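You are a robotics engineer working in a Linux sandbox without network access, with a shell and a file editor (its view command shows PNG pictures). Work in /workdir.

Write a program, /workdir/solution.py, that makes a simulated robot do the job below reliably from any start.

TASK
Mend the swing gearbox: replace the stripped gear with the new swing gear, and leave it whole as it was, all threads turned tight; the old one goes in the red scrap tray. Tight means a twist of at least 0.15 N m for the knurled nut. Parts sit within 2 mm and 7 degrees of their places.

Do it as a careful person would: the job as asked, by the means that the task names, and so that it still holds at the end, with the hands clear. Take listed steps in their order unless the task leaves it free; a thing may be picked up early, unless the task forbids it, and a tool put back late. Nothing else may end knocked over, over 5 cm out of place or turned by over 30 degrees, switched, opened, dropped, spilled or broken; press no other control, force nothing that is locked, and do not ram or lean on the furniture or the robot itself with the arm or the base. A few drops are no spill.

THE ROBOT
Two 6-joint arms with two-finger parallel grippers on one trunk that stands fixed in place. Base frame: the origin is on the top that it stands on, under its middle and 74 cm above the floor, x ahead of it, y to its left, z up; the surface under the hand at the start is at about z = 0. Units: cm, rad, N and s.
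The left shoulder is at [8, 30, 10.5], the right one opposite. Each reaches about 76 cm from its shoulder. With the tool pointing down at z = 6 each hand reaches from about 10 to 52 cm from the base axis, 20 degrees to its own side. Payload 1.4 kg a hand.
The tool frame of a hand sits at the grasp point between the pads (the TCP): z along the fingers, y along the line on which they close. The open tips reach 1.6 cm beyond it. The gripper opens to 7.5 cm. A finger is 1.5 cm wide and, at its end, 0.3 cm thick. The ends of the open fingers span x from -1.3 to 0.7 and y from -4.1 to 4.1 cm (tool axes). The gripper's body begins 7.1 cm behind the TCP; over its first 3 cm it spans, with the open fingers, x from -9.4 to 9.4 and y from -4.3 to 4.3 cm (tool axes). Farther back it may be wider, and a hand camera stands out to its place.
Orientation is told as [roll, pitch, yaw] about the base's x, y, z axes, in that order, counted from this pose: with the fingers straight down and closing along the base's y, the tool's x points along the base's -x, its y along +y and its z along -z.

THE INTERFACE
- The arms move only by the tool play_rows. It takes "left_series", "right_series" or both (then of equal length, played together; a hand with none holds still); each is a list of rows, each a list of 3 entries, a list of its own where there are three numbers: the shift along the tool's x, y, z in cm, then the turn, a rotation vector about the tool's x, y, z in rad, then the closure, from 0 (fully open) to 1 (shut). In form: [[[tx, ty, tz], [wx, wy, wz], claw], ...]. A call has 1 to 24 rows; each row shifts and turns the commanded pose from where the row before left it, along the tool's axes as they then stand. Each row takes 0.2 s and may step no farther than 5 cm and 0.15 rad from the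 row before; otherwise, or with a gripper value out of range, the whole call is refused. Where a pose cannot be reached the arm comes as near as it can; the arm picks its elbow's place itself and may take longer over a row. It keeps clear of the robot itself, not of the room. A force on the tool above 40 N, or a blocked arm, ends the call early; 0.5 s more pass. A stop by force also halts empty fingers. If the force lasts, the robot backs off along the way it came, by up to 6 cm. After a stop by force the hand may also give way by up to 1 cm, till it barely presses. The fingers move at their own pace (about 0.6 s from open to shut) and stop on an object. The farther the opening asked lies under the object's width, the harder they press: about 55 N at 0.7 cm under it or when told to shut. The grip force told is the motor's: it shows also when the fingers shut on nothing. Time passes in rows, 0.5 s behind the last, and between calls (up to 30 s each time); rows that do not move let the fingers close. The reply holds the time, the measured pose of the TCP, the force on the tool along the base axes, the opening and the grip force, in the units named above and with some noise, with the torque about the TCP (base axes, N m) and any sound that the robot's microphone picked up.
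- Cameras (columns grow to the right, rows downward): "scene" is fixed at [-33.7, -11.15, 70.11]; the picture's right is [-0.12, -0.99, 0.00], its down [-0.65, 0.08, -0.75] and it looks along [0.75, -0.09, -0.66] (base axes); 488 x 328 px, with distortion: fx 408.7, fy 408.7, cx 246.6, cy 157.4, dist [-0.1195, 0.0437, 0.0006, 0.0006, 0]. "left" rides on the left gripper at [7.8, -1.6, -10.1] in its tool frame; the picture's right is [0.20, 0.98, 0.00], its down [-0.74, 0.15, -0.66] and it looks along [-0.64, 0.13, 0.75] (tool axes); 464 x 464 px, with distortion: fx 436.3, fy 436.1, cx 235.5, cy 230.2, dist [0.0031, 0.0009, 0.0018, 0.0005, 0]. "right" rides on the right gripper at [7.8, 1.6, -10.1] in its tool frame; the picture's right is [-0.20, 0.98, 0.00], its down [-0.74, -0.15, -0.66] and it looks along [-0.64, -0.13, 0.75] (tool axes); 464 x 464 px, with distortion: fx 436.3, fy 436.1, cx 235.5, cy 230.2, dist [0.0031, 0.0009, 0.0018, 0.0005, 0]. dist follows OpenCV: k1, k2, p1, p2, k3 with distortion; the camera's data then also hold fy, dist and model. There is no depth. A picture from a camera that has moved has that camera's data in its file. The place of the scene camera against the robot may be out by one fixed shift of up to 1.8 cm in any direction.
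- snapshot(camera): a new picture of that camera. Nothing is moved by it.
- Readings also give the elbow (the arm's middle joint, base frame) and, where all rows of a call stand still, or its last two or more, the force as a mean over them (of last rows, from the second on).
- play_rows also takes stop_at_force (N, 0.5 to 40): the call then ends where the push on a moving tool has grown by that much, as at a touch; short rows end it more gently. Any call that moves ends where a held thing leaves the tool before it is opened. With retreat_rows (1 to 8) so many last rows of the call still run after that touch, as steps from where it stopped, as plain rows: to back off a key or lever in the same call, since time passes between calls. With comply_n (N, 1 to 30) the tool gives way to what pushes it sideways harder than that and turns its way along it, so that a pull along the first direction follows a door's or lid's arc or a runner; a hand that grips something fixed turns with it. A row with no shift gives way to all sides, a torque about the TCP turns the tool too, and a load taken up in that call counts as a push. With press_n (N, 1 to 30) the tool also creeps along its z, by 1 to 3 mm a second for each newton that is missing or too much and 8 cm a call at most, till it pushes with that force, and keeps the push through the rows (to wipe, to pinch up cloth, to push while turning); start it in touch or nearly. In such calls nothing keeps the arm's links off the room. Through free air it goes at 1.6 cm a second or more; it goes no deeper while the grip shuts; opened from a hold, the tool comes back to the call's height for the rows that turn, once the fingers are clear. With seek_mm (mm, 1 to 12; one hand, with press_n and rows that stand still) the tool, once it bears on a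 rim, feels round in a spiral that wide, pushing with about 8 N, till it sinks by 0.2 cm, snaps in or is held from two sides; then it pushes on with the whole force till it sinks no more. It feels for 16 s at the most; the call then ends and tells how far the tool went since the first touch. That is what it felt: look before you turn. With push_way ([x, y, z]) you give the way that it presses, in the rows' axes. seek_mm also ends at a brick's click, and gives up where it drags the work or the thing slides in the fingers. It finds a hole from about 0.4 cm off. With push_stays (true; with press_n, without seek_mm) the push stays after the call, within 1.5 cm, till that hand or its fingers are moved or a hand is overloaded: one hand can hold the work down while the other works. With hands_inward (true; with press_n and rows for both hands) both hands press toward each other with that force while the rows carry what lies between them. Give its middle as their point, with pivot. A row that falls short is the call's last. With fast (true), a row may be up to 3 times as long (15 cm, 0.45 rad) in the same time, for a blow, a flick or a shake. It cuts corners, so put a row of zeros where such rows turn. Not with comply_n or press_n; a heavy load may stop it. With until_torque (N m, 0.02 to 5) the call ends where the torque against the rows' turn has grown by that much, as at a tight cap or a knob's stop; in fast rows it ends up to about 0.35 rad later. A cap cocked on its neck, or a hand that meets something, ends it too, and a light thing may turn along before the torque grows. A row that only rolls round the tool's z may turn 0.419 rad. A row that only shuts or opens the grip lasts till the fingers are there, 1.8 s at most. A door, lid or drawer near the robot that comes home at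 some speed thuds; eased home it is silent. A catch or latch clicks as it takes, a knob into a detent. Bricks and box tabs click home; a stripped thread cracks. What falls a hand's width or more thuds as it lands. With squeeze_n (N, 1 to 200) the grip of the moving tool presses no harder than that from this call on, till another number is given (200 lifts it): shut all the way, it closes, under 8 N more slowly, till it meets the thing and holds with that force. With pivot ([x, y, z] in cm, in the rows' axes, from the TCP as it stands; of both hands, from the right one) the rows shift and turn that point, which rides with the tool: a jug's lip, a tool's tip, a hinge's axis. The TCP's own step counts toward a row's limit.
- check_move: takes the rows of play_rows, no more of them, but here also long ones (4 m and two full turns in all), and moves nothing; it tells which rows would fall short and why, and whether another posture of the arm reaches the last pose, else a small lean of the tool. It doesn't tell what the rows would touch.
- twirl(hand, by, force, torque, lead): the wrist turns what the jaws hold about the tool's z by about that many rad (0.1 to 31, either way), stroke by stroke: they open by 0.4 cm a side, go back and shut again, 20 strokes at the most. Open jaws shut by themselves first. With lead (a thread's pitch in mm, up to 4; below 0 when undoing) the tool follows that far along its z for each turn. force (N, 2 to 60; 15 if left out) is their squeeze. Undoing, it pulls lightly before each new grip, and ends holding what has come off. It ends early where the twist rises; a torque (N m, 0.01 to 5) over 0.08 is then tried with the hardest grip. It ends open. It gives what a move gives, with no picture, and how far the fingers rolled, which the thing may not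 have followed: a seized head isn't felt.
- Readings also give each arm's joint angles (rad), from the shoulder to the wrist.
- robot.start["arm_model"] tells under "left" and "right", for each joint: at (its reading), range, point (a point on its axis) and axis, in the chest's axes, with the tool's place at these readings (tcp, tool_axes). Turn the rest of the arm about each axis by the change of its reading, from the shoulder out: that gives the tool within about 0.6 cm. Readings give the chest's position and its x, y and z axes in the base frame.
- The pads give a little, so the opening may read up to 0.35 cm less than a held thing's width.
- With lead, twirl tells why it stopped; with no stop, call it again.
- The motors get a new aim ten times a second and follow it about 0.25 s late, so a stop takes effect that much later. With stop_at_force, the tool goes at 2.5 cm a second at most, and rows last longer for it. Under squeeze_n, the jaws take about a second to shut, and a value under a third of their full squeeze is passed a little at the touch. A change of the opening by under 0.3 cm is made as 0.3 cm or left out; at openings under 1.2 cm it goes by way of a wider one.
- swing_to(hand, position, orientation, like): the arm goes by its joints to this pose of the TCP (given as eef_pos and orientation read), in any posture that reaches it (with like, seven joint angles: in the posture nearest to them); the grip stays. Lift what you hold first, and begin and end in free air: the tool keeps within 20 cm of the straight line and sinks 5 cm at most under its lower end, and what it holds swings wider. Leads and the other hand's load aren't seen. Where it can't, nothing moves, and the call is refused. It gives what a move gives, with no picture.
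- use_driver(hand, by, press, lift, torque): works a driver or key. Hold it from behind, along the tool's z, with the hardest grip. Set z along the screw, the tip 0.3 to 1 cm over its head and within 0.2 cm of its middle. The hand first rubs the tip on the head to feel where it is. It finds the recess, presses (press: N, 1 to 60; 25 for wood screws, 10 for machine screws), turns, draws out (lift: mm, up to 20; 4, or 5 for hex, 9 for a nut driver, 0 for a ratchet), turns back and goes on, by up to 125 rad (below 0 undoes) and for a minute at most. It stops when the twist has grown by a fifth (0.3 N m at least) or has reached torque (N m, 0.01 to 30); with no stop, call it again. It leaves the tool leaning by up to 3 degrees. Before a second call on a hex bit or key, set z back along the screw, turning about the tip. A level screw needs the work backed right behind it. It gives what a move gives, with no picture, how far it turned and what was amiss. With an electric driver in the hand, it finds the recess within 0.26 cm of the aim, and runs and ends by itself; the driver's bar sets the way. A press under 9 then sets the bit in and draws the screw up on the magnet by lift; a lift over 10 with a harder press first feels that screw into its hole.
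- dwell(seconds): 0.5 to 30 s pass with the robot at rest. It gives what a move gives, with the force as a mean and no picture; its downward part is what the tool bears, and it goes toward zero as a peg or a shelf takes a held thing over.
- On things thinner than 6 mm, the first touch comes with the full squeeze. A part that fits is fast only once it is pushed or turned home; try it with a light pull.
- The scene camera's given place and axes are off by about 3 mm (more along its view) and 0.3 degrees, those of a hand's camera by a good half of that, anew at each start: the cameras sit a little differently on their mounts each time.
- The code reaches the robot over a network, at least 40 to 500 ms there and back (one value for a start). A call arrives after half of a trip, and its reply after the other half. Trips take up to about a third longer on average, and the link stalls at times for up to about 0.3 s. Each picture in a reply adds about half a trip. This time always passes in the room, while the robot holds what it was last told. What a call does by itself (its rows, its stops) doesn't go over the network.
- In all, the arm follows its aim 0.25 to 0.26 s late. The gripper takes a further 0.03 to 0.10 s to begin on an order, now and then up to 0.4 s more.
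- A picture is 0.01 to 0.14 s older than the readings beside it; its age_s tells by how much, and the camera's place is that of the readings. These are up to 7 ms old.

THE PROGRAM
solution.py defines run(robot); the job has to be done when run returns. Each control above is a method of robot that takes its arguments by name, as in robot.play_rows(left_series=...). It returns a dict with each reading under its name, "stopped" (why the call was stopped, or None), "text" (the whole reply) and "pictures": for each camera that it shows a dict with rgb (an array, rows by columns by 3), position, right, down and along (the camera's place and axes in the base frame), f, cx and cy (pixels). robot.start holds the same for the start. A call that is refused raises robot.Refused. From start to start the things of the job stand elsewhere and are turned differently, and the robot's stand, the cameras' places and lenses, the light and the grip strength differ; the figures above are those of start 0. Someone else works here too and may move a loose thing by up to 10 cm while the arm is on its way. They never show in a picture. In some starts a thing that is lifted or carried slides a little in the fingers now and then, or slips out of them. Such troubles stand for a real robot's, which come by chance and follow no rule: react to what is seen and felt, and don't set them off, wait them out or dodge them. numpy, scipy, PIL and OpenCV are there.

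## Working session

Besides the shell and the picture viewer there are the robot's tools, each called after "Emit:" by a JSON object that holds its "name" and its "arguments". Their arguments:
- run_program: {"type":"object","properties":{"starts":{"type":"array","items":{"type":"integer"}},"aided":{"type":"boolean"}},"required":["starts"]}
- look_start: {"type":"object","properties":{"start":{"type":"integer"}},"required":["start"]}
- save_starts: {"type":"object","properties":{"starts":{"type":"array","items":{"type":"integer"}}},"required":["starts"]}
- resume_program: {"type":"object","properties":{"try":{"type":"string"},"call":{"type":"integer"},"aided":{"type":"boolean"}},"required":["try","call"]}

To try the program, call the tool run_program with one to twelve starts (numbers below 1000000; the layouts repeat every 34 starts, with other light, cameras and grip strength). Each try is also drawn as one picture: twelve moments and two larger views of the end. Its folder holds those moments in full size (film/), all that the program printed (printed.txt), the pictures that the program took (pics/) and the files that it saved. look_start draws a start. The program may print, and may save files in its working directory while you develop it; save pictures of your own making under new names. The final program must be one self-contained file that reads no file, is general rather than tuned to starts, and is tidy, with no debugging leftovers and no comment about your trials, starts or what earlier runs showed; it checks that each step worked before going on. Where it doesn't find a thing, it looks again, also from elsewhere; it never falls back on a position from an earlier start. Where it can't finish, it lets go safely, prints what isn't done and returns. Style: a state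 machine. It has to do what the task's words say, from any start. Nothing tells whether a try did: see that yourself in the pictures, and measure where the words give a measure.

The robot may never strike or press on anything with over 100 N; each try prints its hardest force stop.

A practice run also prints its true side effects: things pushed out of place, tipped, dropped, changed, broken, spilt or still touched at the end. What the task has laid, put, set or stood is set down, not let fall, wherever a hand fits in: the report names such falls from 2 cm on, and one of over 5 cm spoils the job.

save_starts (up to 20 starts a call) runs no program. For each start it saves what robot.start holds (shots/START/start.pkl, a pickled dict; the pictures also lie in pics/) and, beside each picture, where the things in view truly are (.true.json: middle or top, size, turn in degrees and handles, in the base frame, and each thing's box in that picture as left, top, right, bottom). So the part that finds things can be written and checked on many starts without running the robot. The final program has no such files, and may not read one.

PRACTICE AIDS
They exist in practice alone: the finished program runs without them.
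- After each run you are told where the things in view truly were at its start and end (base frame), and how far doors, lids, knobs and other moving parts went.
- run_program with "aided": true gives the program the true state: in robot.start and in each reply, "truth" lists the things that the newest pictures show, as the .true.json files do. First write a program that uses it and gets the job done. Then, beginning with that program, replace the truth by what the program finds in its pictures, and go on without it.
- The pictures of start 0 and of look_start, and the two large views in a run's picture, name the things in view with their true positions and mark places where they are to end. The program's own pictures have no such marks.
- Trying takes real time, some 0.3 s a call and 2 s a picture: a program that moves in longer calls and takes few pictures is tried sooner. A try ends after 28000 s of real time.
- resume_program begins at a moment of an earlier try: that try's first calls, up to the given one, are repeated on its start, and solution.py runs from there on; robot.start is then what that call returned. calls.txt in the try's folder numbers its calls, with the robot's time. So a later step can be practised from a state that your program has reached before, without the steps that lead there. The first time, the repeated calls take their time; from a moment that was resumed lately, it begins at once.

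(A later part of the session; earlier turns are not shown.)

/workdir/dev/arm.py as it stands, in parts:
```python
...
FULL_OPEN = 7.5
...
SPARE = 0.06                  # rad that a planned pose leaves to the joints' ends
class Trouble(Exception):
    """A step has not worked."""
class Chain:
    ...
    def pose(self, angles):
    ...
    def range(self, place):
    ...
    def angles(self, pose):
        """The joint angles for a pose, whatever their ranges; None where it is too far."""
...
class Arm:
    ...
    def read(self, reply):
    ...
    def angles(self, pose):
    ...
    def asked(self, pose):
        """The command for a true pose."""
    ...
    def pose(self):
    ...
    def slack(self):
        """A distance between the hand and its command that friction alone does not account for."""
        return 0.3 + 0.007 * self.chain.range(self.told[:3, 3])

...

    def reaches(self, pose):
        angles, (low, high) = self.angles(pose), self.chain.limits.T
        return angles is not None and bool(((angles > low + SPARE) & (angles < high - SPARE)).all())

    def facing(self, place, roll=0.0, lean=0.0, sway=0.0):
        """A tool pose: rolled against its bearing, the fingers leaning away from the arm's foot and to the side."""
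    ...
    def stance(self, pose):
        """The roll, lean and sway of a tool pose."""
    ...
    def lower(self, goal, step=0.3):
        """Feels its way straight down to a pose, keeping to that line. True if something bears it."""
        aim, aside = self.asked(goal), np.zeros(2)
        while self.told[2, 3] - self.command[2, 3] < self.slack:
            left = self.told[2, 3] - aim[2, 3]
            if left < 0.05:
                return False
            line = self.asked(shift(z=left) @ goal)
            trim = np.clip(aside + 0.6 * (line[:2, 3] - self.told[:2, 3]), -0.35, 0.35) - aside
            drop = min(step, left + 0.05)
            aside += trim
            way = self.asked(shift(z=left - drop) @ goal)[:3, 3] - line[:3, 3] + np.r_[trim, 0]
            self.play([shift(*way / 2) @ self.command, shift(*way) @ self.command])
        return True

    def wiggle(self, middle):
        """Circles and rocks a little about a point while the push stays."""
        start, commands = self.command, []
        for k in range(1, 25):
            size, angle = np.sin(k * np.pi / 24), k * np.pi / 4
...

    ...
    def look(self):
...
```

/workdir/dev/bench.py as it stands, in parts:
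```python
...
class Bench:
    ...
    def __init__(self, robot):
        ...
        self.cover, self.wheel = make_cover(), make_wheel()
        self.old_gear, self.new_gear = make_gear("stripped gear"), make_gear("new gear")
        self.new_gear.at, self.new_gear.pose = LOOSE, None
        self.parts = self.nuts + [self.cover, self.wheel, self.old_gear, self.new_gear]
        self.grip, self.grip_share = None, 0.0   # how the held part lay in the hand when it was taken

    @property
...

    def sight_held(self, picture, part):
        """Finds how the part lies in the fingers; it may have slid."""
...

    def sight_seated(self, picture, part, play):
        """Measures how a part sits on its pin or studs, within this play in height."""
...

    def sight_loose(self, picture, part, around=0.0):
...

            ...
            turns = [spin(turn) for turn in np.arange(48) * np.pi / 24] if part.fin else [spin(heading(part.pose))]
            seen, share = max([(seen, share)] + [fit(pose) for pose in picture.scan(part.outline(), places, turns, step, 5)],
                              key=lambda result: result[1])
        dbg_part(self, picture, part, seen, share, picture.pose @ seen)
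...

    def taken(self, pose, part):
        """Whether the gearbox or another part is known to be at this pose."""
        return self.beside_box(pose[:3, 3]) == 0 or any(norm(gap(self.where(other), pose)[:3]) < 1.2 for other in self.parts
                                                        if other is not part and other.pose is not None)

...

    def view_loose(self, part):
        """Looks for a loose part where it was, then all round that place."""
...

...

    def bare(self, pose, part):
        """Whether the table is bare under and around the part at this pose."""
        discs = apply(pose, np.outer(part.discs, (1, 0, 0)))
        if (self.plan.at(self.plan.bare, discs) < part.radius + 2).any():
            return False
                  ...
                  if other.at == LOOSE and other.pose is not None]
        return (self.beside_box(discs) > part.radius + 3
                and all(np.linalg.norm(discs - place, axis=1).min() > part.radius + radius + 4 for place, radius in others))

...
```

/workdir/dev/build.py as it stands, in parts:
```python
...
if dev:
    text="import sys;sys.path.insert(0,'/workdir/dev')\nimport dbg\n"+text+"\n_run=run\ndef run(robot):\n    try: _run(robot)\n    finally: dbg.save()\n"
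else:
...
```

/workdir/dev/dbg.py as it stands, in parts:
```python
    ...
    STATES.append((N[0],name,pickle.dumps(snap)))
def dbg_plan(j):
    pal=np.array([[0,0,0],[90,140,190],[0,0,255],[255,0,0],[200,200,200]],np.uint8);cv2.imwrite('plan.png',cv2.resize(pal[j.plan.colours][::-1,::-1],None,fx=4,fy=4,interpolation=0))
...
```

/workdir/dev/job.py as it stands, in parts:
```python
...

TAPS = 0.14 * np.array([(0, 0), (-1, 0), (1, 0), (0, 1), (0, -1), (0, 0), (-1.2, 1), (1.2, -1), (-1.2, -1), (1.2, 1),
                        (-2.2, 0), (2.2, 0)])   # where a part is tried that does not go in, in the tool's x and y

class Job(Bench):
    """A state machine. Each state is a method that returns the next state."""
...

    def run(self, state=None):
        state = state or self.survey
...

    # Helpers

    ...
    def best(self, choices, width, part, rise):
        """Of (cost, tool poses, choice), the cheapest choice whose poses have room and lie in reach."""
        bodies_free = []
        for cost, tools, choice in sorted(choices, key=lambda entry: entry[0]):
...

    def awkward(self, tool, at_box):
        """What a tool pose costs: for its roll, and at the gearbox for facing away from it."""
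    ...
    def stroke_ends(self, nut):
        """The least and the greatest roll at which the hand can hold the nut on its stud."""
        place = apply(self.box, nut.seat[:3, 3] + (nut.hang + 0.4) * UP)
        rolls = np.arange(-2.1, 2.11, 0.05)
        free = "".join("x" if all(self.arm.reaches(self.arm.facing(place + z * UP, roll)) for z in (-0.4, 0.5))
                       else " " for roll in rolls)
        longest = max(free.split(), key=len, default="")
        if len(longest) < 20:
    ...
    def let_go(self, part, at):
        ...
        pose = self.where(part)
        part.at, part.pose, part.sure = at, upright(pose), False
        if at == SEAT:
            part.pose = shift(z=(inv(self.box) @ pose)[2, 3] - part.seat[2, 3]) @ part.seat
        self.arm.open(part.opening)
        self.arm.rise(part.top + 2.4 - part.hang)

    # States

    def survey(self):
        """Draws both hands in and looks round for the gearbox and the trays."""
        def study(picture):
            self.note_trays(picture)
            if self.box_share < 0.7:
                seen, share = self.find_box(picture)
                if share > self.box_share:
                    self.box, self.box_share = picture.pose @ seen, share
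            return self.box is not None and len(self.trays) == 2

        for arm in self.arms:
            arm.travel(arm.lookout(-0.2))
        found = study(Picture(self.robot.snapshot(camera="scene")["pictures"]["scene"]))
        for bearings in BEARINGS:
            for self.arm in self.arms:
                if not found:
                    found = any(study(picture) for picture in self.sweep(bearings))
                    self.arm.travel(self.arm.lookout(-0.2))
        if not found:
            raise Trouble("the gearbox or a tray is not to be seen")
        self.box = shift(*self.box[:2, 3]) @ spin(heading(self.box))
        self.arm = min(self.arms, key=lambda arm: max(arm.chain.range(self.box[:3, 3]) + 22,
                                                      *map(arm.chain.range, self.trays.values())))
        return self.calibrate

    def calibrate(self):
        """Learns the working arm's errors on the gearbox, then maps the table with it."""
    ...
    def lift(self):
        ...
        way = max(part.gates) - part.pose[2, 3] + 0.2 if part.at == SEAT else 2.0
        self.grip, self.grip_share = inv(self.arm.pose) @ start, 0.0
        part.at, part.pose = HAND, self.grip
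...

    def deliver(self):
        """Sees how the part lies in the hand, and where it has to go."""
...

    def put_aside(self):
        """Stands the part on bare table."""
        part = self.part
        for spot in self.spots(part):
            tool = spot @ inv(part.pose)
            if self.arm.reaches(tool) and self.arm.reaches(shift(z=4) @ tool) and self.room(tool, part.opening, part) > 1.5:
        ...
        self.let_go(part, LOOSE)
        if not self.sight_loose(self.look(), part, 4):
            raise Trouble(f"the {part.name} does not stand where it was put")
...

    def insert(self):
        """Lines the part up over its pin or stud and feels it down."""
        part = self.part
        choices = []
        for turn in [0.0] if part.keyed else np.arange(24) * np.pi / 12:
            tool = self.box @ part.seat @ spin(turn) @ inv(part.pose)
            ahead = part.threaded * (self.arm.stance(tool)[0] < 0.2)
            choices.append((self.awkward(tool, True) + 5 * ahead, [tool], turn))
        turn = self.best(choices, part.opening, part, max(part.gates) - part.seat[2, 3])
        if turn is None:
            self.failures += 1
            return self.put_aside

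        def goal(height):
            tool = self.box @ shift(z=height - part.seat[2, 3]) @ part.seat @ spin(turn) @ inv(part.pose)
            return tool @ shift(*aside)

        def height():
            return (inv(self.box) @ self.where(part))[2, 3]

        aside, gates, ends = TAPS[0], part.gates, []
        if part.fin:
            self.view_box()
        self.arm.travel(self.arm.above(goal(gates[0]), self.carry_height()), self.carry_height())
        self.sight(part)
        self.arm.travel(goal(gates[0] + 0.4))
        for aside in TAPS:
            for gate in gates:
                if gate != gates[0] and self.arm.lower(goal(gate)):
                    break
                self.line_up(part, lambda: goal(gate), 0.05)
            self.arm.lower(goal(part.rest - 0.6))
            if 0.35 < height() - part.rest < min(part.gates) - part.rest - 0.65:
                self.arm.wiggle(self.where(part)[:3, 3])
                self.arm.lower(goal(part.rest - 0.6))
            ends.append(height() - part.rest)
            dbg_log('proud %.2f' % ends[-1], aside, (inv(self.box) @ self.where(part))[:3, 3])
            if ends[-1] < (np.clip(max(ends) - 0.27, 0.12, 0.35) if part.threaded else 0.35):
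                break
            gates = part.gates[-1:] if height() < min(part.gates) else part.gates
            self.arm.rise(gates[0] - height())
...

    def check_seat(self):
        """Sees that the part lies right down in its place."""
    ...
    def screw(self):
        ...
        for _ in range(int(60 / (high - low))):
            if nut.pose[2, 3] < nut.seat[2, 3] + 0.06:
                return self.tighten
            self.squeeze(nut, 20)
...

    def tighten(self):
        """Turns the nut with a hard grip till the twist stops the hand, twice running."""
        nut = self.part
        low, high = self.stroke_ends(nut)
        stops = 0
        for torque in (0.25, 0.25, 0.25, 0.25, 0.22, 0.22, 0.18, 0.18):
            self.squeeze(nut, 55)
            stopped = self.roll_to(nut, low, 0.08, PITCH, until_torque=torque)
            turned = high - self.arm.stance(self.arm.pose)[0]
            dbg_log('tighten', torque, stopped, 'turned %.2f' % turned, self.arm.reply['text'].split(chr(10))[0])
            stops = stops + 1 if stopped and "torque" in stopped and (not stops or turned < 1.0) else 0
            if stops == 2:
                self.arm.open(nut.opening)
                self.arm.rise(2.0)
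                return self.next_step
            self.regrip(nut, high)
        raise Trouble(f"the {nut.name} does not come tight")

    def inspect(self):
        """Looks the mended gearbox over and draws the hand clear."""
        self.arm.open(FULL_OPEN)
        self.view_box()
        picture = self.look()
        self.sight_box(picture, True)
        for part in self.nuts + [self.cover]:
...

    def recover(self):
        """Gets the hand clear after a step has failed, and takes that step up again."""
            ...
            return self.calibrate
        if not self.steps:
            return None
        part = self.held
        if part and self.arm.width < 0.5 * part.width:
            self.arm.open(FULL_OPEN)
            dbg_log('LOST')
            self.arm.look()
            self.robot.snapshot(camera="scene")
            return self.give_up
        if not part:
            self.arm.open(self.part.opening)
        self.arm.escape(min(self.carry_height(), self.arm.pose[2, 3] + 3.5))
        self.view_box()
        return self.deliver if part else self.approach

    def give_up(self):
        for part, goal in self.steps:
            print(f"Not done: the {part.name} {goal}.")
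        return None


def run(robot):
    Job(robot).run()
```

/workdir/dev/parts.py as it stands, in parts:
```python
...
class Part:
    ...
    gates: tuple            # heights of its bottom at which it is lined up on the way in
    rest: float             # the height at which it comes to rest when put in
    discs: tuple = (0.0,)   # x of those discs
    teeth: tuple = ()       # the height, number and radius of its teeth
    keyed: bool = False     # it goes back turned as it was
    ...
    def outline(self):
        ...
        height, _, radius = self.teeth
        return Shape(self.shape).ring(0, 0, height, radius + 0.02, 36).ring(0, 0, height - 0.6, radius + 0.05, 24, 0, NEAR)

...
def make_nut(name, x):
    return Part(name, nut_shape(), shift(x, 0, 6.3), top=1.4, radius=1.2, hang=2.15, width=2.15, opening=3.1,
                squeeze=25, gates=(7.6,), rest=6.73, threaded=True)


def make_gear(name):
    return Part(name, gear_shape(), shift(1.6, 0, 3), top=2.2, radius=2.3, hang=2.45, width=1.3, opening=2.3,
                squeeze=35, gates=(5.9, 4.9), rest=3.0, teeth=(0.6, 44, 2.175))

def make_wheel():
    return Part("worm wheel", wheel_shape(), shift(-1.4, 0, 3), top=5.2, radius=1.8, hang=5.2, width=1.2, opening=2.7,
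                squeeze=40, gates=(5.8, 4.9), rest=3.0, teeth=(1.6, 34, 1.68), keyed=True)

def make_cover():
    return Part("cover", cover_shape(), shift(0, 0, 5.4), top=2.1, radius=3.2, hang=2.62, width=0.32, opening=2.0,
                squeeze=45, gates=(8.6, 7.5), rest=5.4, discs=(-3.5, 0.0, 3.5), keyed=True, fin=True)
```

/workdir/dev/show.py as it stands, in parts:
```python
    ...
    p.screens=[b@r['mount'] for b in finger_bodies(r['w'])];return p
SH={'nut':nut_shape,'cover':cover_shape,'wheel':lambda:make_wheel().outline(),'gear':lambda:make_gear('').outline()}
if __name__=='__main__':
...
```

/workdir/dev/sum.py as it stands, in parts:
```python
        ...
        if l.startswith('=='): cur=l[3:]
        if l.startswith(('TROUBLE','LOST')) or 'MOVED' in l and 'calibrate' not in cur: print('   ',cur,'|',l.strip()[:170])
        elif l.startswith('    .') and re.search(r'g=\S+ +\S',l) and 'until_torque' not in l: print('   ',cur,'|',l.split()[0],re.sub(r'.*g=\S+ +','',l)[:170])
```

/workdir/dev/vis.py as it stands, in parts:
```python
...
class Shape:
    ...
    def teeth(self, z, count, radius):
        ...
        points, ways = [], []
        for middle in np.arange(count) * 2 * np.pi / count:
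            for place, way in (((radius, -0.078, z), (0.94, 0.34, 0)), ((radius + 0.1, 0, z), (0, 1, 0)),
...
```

View /workdir/tmp/a.png

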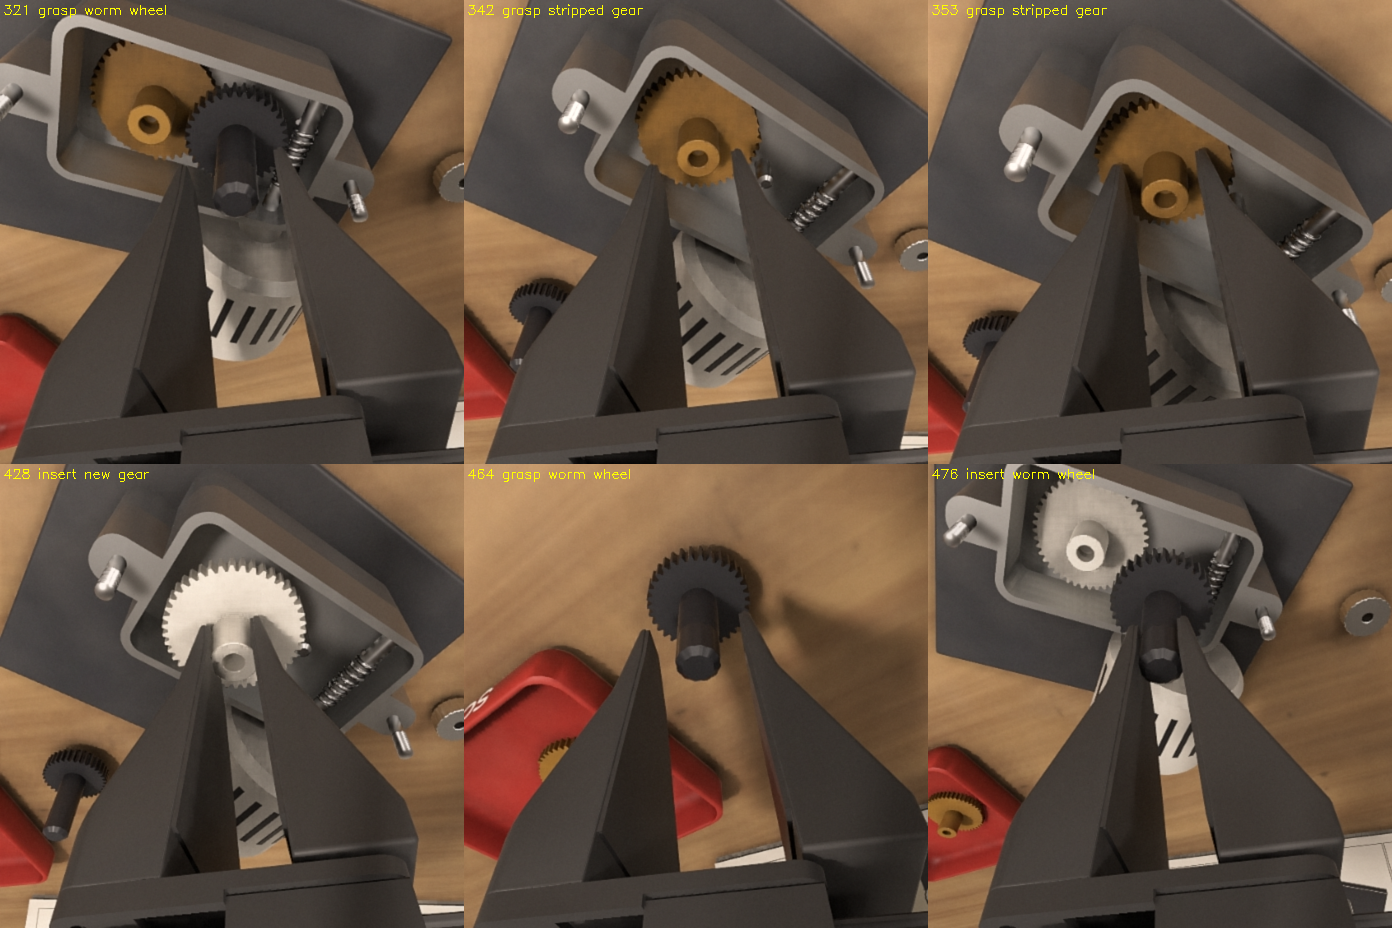

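```bash
cd /workdir && cat > /tmp/ed.py <<'EOF'
def sub(path,old,new,count=1):
    p='/workdir/dev/'+path;s=open(p).read()
    assert s.count(old)>=1,('missing',old[:60])
    assert count!=1 or s.count(old)==1,('many',old[:60])
    open(p,'w').write(s.replace(old,new))
def between(path,start,end,new):
    p='/workdir/dev/'+path;s=open(p).read()
    assert s.count(start)==1,('start',s.count(start),start);i=s.index(start);j=s.index(end,i+1) if end else len(s)
    open(p,'w').write(s[:i]+new+s[j:])
EOF
cp /tmp/ed.py dev/ed.py; mkdir -p dev/old/v026 && cp dev/{geo,vis,models,arm,parts,bench,job}.py dev/old/v026/
cd dev && python3 - <<'EOF'
from ed import *
# wheel phase
sub('vis.py','for middle in np.arange(count) * 2 * np.pi / count:','for middle in (np.arange(count) + 0.37) * 2 * np.pi / count:')
# contact
sub('arm.py','return 0.3 + 0.007 * self.chain.range','return 0.32 + 0.0075 * self.chain.range')
between('arm.py','        aim, aside = self.asked(goal), np.zeros(2)','    def wiggle','''        aim, aside = self.asked(goal), np.zeros(2)
        while True:
            height = self.told[2, 3]
            left = height - aim[2, 3]
            if left < 0.05:
                return False
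            line = self.asked(shift(z=left) @ goal)
            trim = np.clip(aside + 0.6 * (line[:2, 3] - self.told[:2, 3]), -0.35, 0.35) - aside
            drop = min(step, left + 0.05)
            aside += trim
            way = self.asked(shift(z=left - drop) @ goal)[:3, 3] - line[:3, 3] + np.r_[trim, 0]
            self.play([shift(*way / 2) @ self.command, shift(*way) @ self.command])
            stalled = height - self.told[2, 3] < 0.3 * drop
            if self.told[2, 3] - self.command[2, 3] > self.slack + (0.0 if stalled else 0.5):
                return True

''')
# parts
sub('parts.py','''    rest: float             # the height at which it comes to rest when put in
''','''    rest: float             # the height at which it comes to rest when put in
    pin: float              # the height at which it stops when it misses its pin or studs
''')
sub('parts.py','rest=6.73, threaded','rest=6.75, pin=7.19, threaded')
sub('parts.py','rest=3.0, teeth=(0.6, 44, 2.175)','rest=3.0, pin=4.57, teeth=(0.6, 44, radius)')
sub('parts.py','def make_gear(name):','def make_gear(name, radius):')
sub('parts.py','rest=3.0, teeth=(1.6','rest=3.0, pin=4.57, teeth=(1.6')
sub('parts.py','rest=5.4, discs','rest=5.4, pin=7.19, discs')
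sub('parts.py','''        return Shape(self.shape).ring(0, 0, height, radius + 0.02, 36).ring(0, 0, height - 0.6, radius + 0.05, 24, 0, NEAR)''','''        shape = Shape(self.shape).ring(0, 0, height, radius + 0.02, 36)
        return shape.ring(0, 0, height - 0.6, radius + 0.05, 24, 0, NEAR)''')
sub('bench.py','make_gear("stripped gear"), make_gear("new gear")','make_gear("stripped gear", 2.175), make_gear("new gear", 2.19)')
sub('show.py',"make_gear('')","make_gear('',2.18)")
sub('bench.py','''        self.grip, self.grip_share = None, 0.0   # how the held part lay in the hand when it was taken
''','''        # How the held part lies in the hand, the doubt along the fingers, and its best sighting so far.
        self.grip, self.grip_play, self.grip_share = None, 0.0, 0.0
''')
between('bench.py','    def sight_held','    def sight_seated','''    def note_grip(self, part, pose, play=0.12):
        part.at, part.pose = HAND, pose
        self.grip, self.grip_play, self.grip_share = pose, play, 0.0

    def sight_held(self, picture, part):
        """Finds how the part lies in the fingers; it may have slid."""
        def fit():
            return part.fit(picture, tool, self.grip, [0.12, 0.08, self.grip_play, 0.01, 0.015, 0.02], 3)

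        tool = inv(self.arm.mount)
        seen, share = fit()
        if share < max(0.55, self.grip_share - 0.12):
            slid, slid_share = part.fit(picture, tool, self.grip, [0.4, 0.1, 0.5, 0.03, 0.2, 0.05], 24)
            if slid_share > share + 0.12:
                dbg_log('SLID %.2f %.2f' % (share, slid_share), gap(self.grip, self.arm.mount @ slid))
                self.note_grip(part, self.arm.mount @ slid)
                seen, share = fit()
        dbg_part(self, picture, part, seen, share, self.arm.mount @ seen)
        self.grip_share = max(self.grip_share, share)
        if share < 0.35:
            raise Trouble(f"the {part.name} is not seen in the hand")
        part.pose = self.arm.mount @ seen
        picture.screens += part.shape.placed(seen).bodies

    def feel_held(self, part, error):
        """A touch has shown the held part to be this much lower than seen: it is farther from the camera."""
        sight = part.pose[:3, 3] + part.top / 2 * part.pose[:3, 2] - self.arm.mount[:3, 3]
        self.note_grip(part, shift(*sight * error / -(self.arm.pose[2, :3] @ sight)) @ part.pose, 0.01)

''')
sub('bench.py','''            seen, share = max([(seen, share)] + [fit(pose) for pose in picture.scan(part.outline(), places, turns, step, 5)],
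                              key=lambda result: result[1])''','''            fits = [fit(pose) for pose in picture.scan(part.outline(), places, turns, step, 5)]
            seen, share = max([(seen, share)] + fits, key=lambda result: result[1])''')
between('bench.py','        return self.beside_box(pose[:3, 3]) == 0','    def view_loose','''        others = [self.where(other) for other in self.parts if other is not part and other.pose is not None]
        return self.beside_box(pose[:3, 3]) == 0 or any(norm(gap(other, pose)[:3]) < 1.2 for other in others)

    def beside_box(self, places):
        """The level distance of the nearest of these places from the gearbox's base plate."""
        beyond = abs(apply(inv(self.box), places)[..., :2] - (0, 2.8)) - (8.5, 7.5)
        return np.linalg.norm(np.maximum(beyond, 0), axis=-1).min()

''')
sub('bench.py','''        return (self.beside_box(discs) > part.radius + 3
                and all(np.linalg.norm(discs - place, axis=1).min() > part.radius + radius + 4 for place, radius in others))''','''        gaps = [np.linalg.norm(discs - place, axis=1).min() - radius for place, radius in others]
        return self.beside_box(discs) > part.radius + 3 and min(gaps, default=np.inf) > part.radius + 4''')

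# job
between('job.py','TAPS = 0.14','class Job','''# Where a part is tried that does not go in, in the tool's x and y.
TAPS = 0.14 * np.array([(0, 0), (0, 0), (1, 0), (-1, 0), (0, 1), (0, -1), (1.2, 1), (-1.2, -1), (-1.2, 1), (1.2, -1),
                        (2.2, 0), (-2.2, 0)])
BESIDE = (0.0, 0.4)   # where a nut surely meets the top of its stud


''')
between('job.py','    def run(self, state=None):','    # Helpers','''    def run(self):
        state, last_resorts = self.survey, {self.give_up: self.withdraw, self.withdraw: None}
        while state:
            dbg_state(self, state)
            try:
                state = state()
            except (Trouble, self.robot.Refused) as trouble:
                print(f"{state.__name__}: {trouble}")
                dbg_log('TROUBLE', trouble)
                self.failures += 1
                state = last_resorts.get(state, self.recover if self.failures < 8 else self.give_up)

''')
between('job.py','        bodies_free = []','    def awkward','''        fitting = []
        for cost, tools, choice in sorted(choices, key=lambda entry: entry[0]):
            if len(fitting) < 6 and all(self.arm.reaches(tool, rise) for tool in tools):
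                room = min(self.room(tool, width, part) for tool in tools)
                if room > 0.05:
                    fitting.append((cost - 2 * min(room, 0.5), choice))
        return min(fitting, key=lambda entry: entry[0])[1] if fitting else None

''')
sub('arm.py','''    def reaches(self, pose):
        angles, (low, high) = self.angles(pose), self.chain.limits.T
        return angles is not None and bool(((angles > low + SPARE) & (angles < high - SPARE)).all())
''','''    def reaches(self, pose, rise=0.0):
        """Whether the arm reaches the pose, and also that much above it."""
        angles, (low, high) = self.angles(pose), self.chain.limits.T
        if angles is None or (angles < low + SPARE).any() or (angles > high - SPARE).any():
            return False
        return not rise or self.reaches(shift(z=rise) @ pose)
''')
sub('job.py','''        place = apply(self.box, nut.seat[:3, 3] + (nut.hang + 0.4) * UP)
        rolls = np.arange(-2.1, 2.11, 0.05)
        free = "".join("x" if all(self.arm.reaches(self.arm.facing(place + z * UP, roll)) for z in (-0.4, 0.5))
                       else " " for roll in rolls)
''','''        place = apply(self.box, nut.seat[:3, 3] + nut.hang * UP)
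        rolls = np.arange(-2.1, 2.11, 0.05)
        free = "".join("x" if self.arm.reaches(self.arm.facing(place, roll), 0.9) else " " for roll in rolls)
''')
sub('job.py','''        part.at, part.pose, part.sure = at, upright(pose), False
        if at == SEAT:
''','''        part.at, part.pose, part.sure = at, upright(pose), False
        if at == LOOSE:
            part.pose[2, 3] = np.clip(pose[2, 3], -0.25, 0.1)
        if at == SEAT:
''')
sub('job.py','''        self.arm.rise(part.top + 2.4 - part.hang)

''','''        self.arm.rise(part.top + 2.4 - part.hang)

    def set_down(self, part):
        """Stands the held part on bare table."""
        for spot in self.spots(part):
            tool = spot @ inv(part.pose)
            if self.arm.reaches(tool, 4) and self.room(tool, part.opening, part) > 1.5:
                break
        else:
            raise Trouble(f"there is no room for the {part.name}")
        dbg_log('spot', spot[:3, 3], np.degrees(self.arm.stance(tool)))
        self.arm.travel(shift(z=3.5) @ tool, self.carry_height())
        self.sight_box(self.look(), False)
        if not self.bare(spot, part, -1.0):
            raise Trouble(f"the place for the {part.name} is no longer bare")
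        self.arm.settle(shift(z=1.0) @ spot @ inv(part.pose), 0.15)
        if not self.arm.lower(shift(z=-1.0) @ spot @ inv(part.pose)) or self.where(part)[2, 3] > 0.6:
            raise Trouble(f"the {part.name} has not met the table")
        self.let_go(part, LOOSE)

    def twist(self, nut, angle, torque):
        """One stroke with the hardest grip. True if a twist of that much has ended it."""
        high = self.stroke_ends(nut)[1]
        self.squeeze(nut, 60)
        stopped = self.roll_to(nut, high - angle, 0.13, PITCH, until_torque=torque)
        dbg_log('twist', torque, stopped, 'turned %.2f' % (high - self.arm.stance(self.arm.pose)[0]))
        self.regrip(nut, high)
        return "torque" in (stopped or "")

''')
sub('bench.py','''    def bare(self, pose, part):
        """Whether the table is bare under and around the part at this pose."""
        discs = apply(pose, np.outer(part.discs, (1, 0, 0)))
        if (self.plan.at(self.plan.bare, discs) < part.radius + 2).any():''','''    def bare(self, pose, part, spare=0.0):
        """Whether the table is bare under and around the part at this pose."""
        discs, around = apply(pose, np.outer(part.discs, (1, 0, 0))), part.radius + spare
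        if (self.plan.at(self.plan.bare, discs) < around + 2).any():''')
sub('bench.py','''self.beside_box(discs) > part.radius + 3 and min(gaps, default=np.inf) > part.radius + 4''','''self.beside_box(discs) > around + 3 and min(gaps, default=np.inf) > around + 4''')
between('job.py','''        self.grip, self.grip_share = inv''','    def deliver','''        self.note_grip(part, inv(self.arm.pose) @ start)
        if self.arm.rise(way, 0.5) < way - 2.5 * self.arm.slack:
            raise Trouble(f"the {part.name} does not come free")
        return self.deliver

''')
between('job.py','''    def put_aside''','''        if not self.sight_loose(self.look(), part, 4)''','''    def put_aside(self):
        """Stands the part on the table and sees that it stays there."""
        part = self.part
        self.set_down(part)
''')
between('job.py','''    def insert(self):''','''    def check_seat''','''    def insert(self):
        """Lines the part up over its pin or stud and feels it down."""
        part = self.part
        choices = []
        for turn in [0.0] if part.keyed else np.arange(24) * np.pi / 12:
            tool = self.box @ part.seat @ spin(turn) @ inv(part.pose)
            cramped = part.threaded and self.arm.stance(tool)[0] < 0.2
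            choices.append((self.awkward(tool, True) + 5 * cramped, [tool], turn))
        turn = self.best(choices, part.opening, part, max(part.gates) - part.seat[2, 3])
        if turn is None:
            self.set_down(part)
            raise Trouble(f"the {part.name} has to be gripped anew")

        def goal(height):
            tool = self.box @ shift(z=height - part.seat[2, 3]) @ part.seat @ spin(turn) @ inv(part.pose)
            return tool @ shift(*aside)

        def height():
            return (inv(self.box) @ self.where(part))[2, 3]

        aside, gates = TAPS[0], part.gates
        if part.fin:
            self.view_box()
        self.arm.travel(self.arm.above(goal(gates[0]), self.carry_height()), self.carry_height())
        self.sight(part)
        self.arm.travel(goal(gates[0] + 0.4))
        for aside in [BESIDE] * part.threaded + list(TAPS):
            for gate in gates:
                if gate != gates[0] and self.arm.lower(goal(gate)):
                    break
                self.line_up(part, lambda: goal(gate), 0.15 if aside is BESIDE else 0.05)
            self.arm.lower(goal(part.rest - 0.6))
            if part.rest + 0.35 < height() < part.pin - 0.35:
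                self.arm.wiggle(self.where(part)[:3, 3])
                self.arm.lower(goal(part.rest - 0.6))
            dbg_log('proud %.2f' % (height() - part.rest), aside, (inv(self.box) @ self.where(part))[:3, 3])
            if aside is not BESIDE and height() < part.rest + (0.2 if part.threaded else 0.35):
                break
            if aside is BESIDE or abs(height() - part.pin) < 0.3:
                self.feel_held(part, np.clip(height() - part.pin, -0.4, 0.4))
            gates = part.gates[-1:] if height() < min(part.gates) else part.gates
            self.arm.rise(gates[0] - height())
        else:
            raise Trouble(f"the {part.name} does not go in")
        if part.threaded:
            part.at, part.pose = SEAT, shift(z=part.rest - part.seat[2, 3]) @ part.seat
            self.roll_to(part, self.stroke_ends(part)[0], 0.13)
            self.regrip(part, self.stroke_ends(part)[1])
            return self.screw
        self.let_go(part, SEAT)
        return self.check_seat

''')
sub('job.py','if nut.pose[2, 3] < nut.seat[2, 3] + 0.06:\n                return self.tighten','if nut.pose[2, 3] < nut.seat[2, 3] + 0.15:\n                return self.tighten')
between('job.py','''    def tighten(self):''','''    def recover''','''    def tighten(self):
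        """Turns the nut till the twist stops the hand, gives it a firm last turn, and tries that it holds."""
        nut = self.part
        low, high = self.stroke_ends(nut)
        for _ in range(int(24 / (high - low))):
            if self.twist(nut, high - low, 0.25):
                self.twist(nut, 0.7, 0.7)
                if self.twist(nut, 0.7, 0.25) and nut.pose[2, 3] < nut.seat[2, 3] + 0.15:
                    self.arm.rise(2.0)
                    return self.next_step
        raise Trouble(f"the {nut.name} does not come tight")

    def inspect(self):
        """Looks the mended gearbox over."""
        self.arm.open(FULL_OPEN)
        self.view_box()
        picture = self.look()
        self.sight_box(picture, True)
        for part in self.nuts + [self.cover]:
            if self.sight_seated(picture, part, 0.1) and part.pose[2, 3] > part.seat[2, 3] + 0.2:
                print(f"The {part.name} does not look right down in its place.")
        return self.withdraw

''')
between('job.py','''        if not self.steps:
            return None''','def run(robot)','''        if not self.steps:
            return self.withdraw
        part = self.held
        if part and self.arm.width < 0.5 * part.width:
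            self.arm.open(FULL_OPEN)
            dbg_lost(self)
            part.at, part.pose = LOOSE, shift(*self.where(part)[:2, 3])
        if not self.held:
            self.arm.open(self.part.opening)
        self.arm.escape(min(self.carry_height(), self.arm.pose[2, 3] + 3.5))
        self.view_box()
        return self.deliver if self.held else self.approach

    def give_up(self):
        """Sets down what the hand still holds."""
        if self.held:
            self.set_down(self.held)
        return self.withdraw

    def withdraw(self):
        """Tells how the job stands, lets go of anything where it is borne, and draws the hand clear."""
        for part, goal in self.steps:
            print(f"Not done: the {part.name} is yet to be put {goal}" + " and turned tight" * (part.threaded and goal == SEAT))
        if not self.steps:
            print("The gearbox is mended.")
        if self.arm and self.box is not None:
            if self.held:
                self.arm.lower(shift(z=-1.0 - self.where(self.held)[2, 3]) @ self.arm.pose)
                self.let_go(self.held, LOOSE)
            self.arm.open(max(self.arm.width, 3.1))
            parks = [self.arm.lookout(inward) for inward in (-0.6, -0.3, 0.0, 0.3)]
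            self.arm.travel(max(parks, key=lambda pose: self.beside_box(pose[:3, 3])), self.carry_height())
        return None


''')
s=open('dbg.py').read()
s=s.replace("def dbg_plan(j):","def dbg_lost(j):\n    dbg_log('LOST');j.arm.look();j.robot.snapshot(camera='scene');N[0]+=1\ndef dbg_plan(j):")
s+='''
def go(j,state):
    """runs the state machine from a state on"""
    survey=j.survey
    def first(): del j.survey;return state
    j.survey=first
    try: j.run()
    finally: save()
'''
open('dbg.py','w').write(s)
s=open('sum.py').read().replace("('TROUBLE','LOST')","('TROUBLE','LOST','SLID')");open('sum.py','w').write(s)
EOF
cd .. && python3 dev/build.py && python3 dev/build.py dev && sed -n '/def lift/,/def deliver/p' dev/job.py
```

```text
long 1600 128 print(f"Not done: the {part.name} is yet to be put {goal}" +
1615 lines
1643 lines
    def lift(self):
        """Draws the part straight up."""
        part = self.part
        start = self.where(part)
        way = max(part.gates) - part.pose[2, 3] + 0.2 if part.at == SEAT else 2.0
        self.note_grip(part, inv(self.arm.pose) @ start)
        if self.arm.rise(way, 0.5) < way - 2.5 * self.arm.slack:
            raise Trouble(f"the {part.name} does not come free")
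        return self.deliver

    def deliver(self):
```

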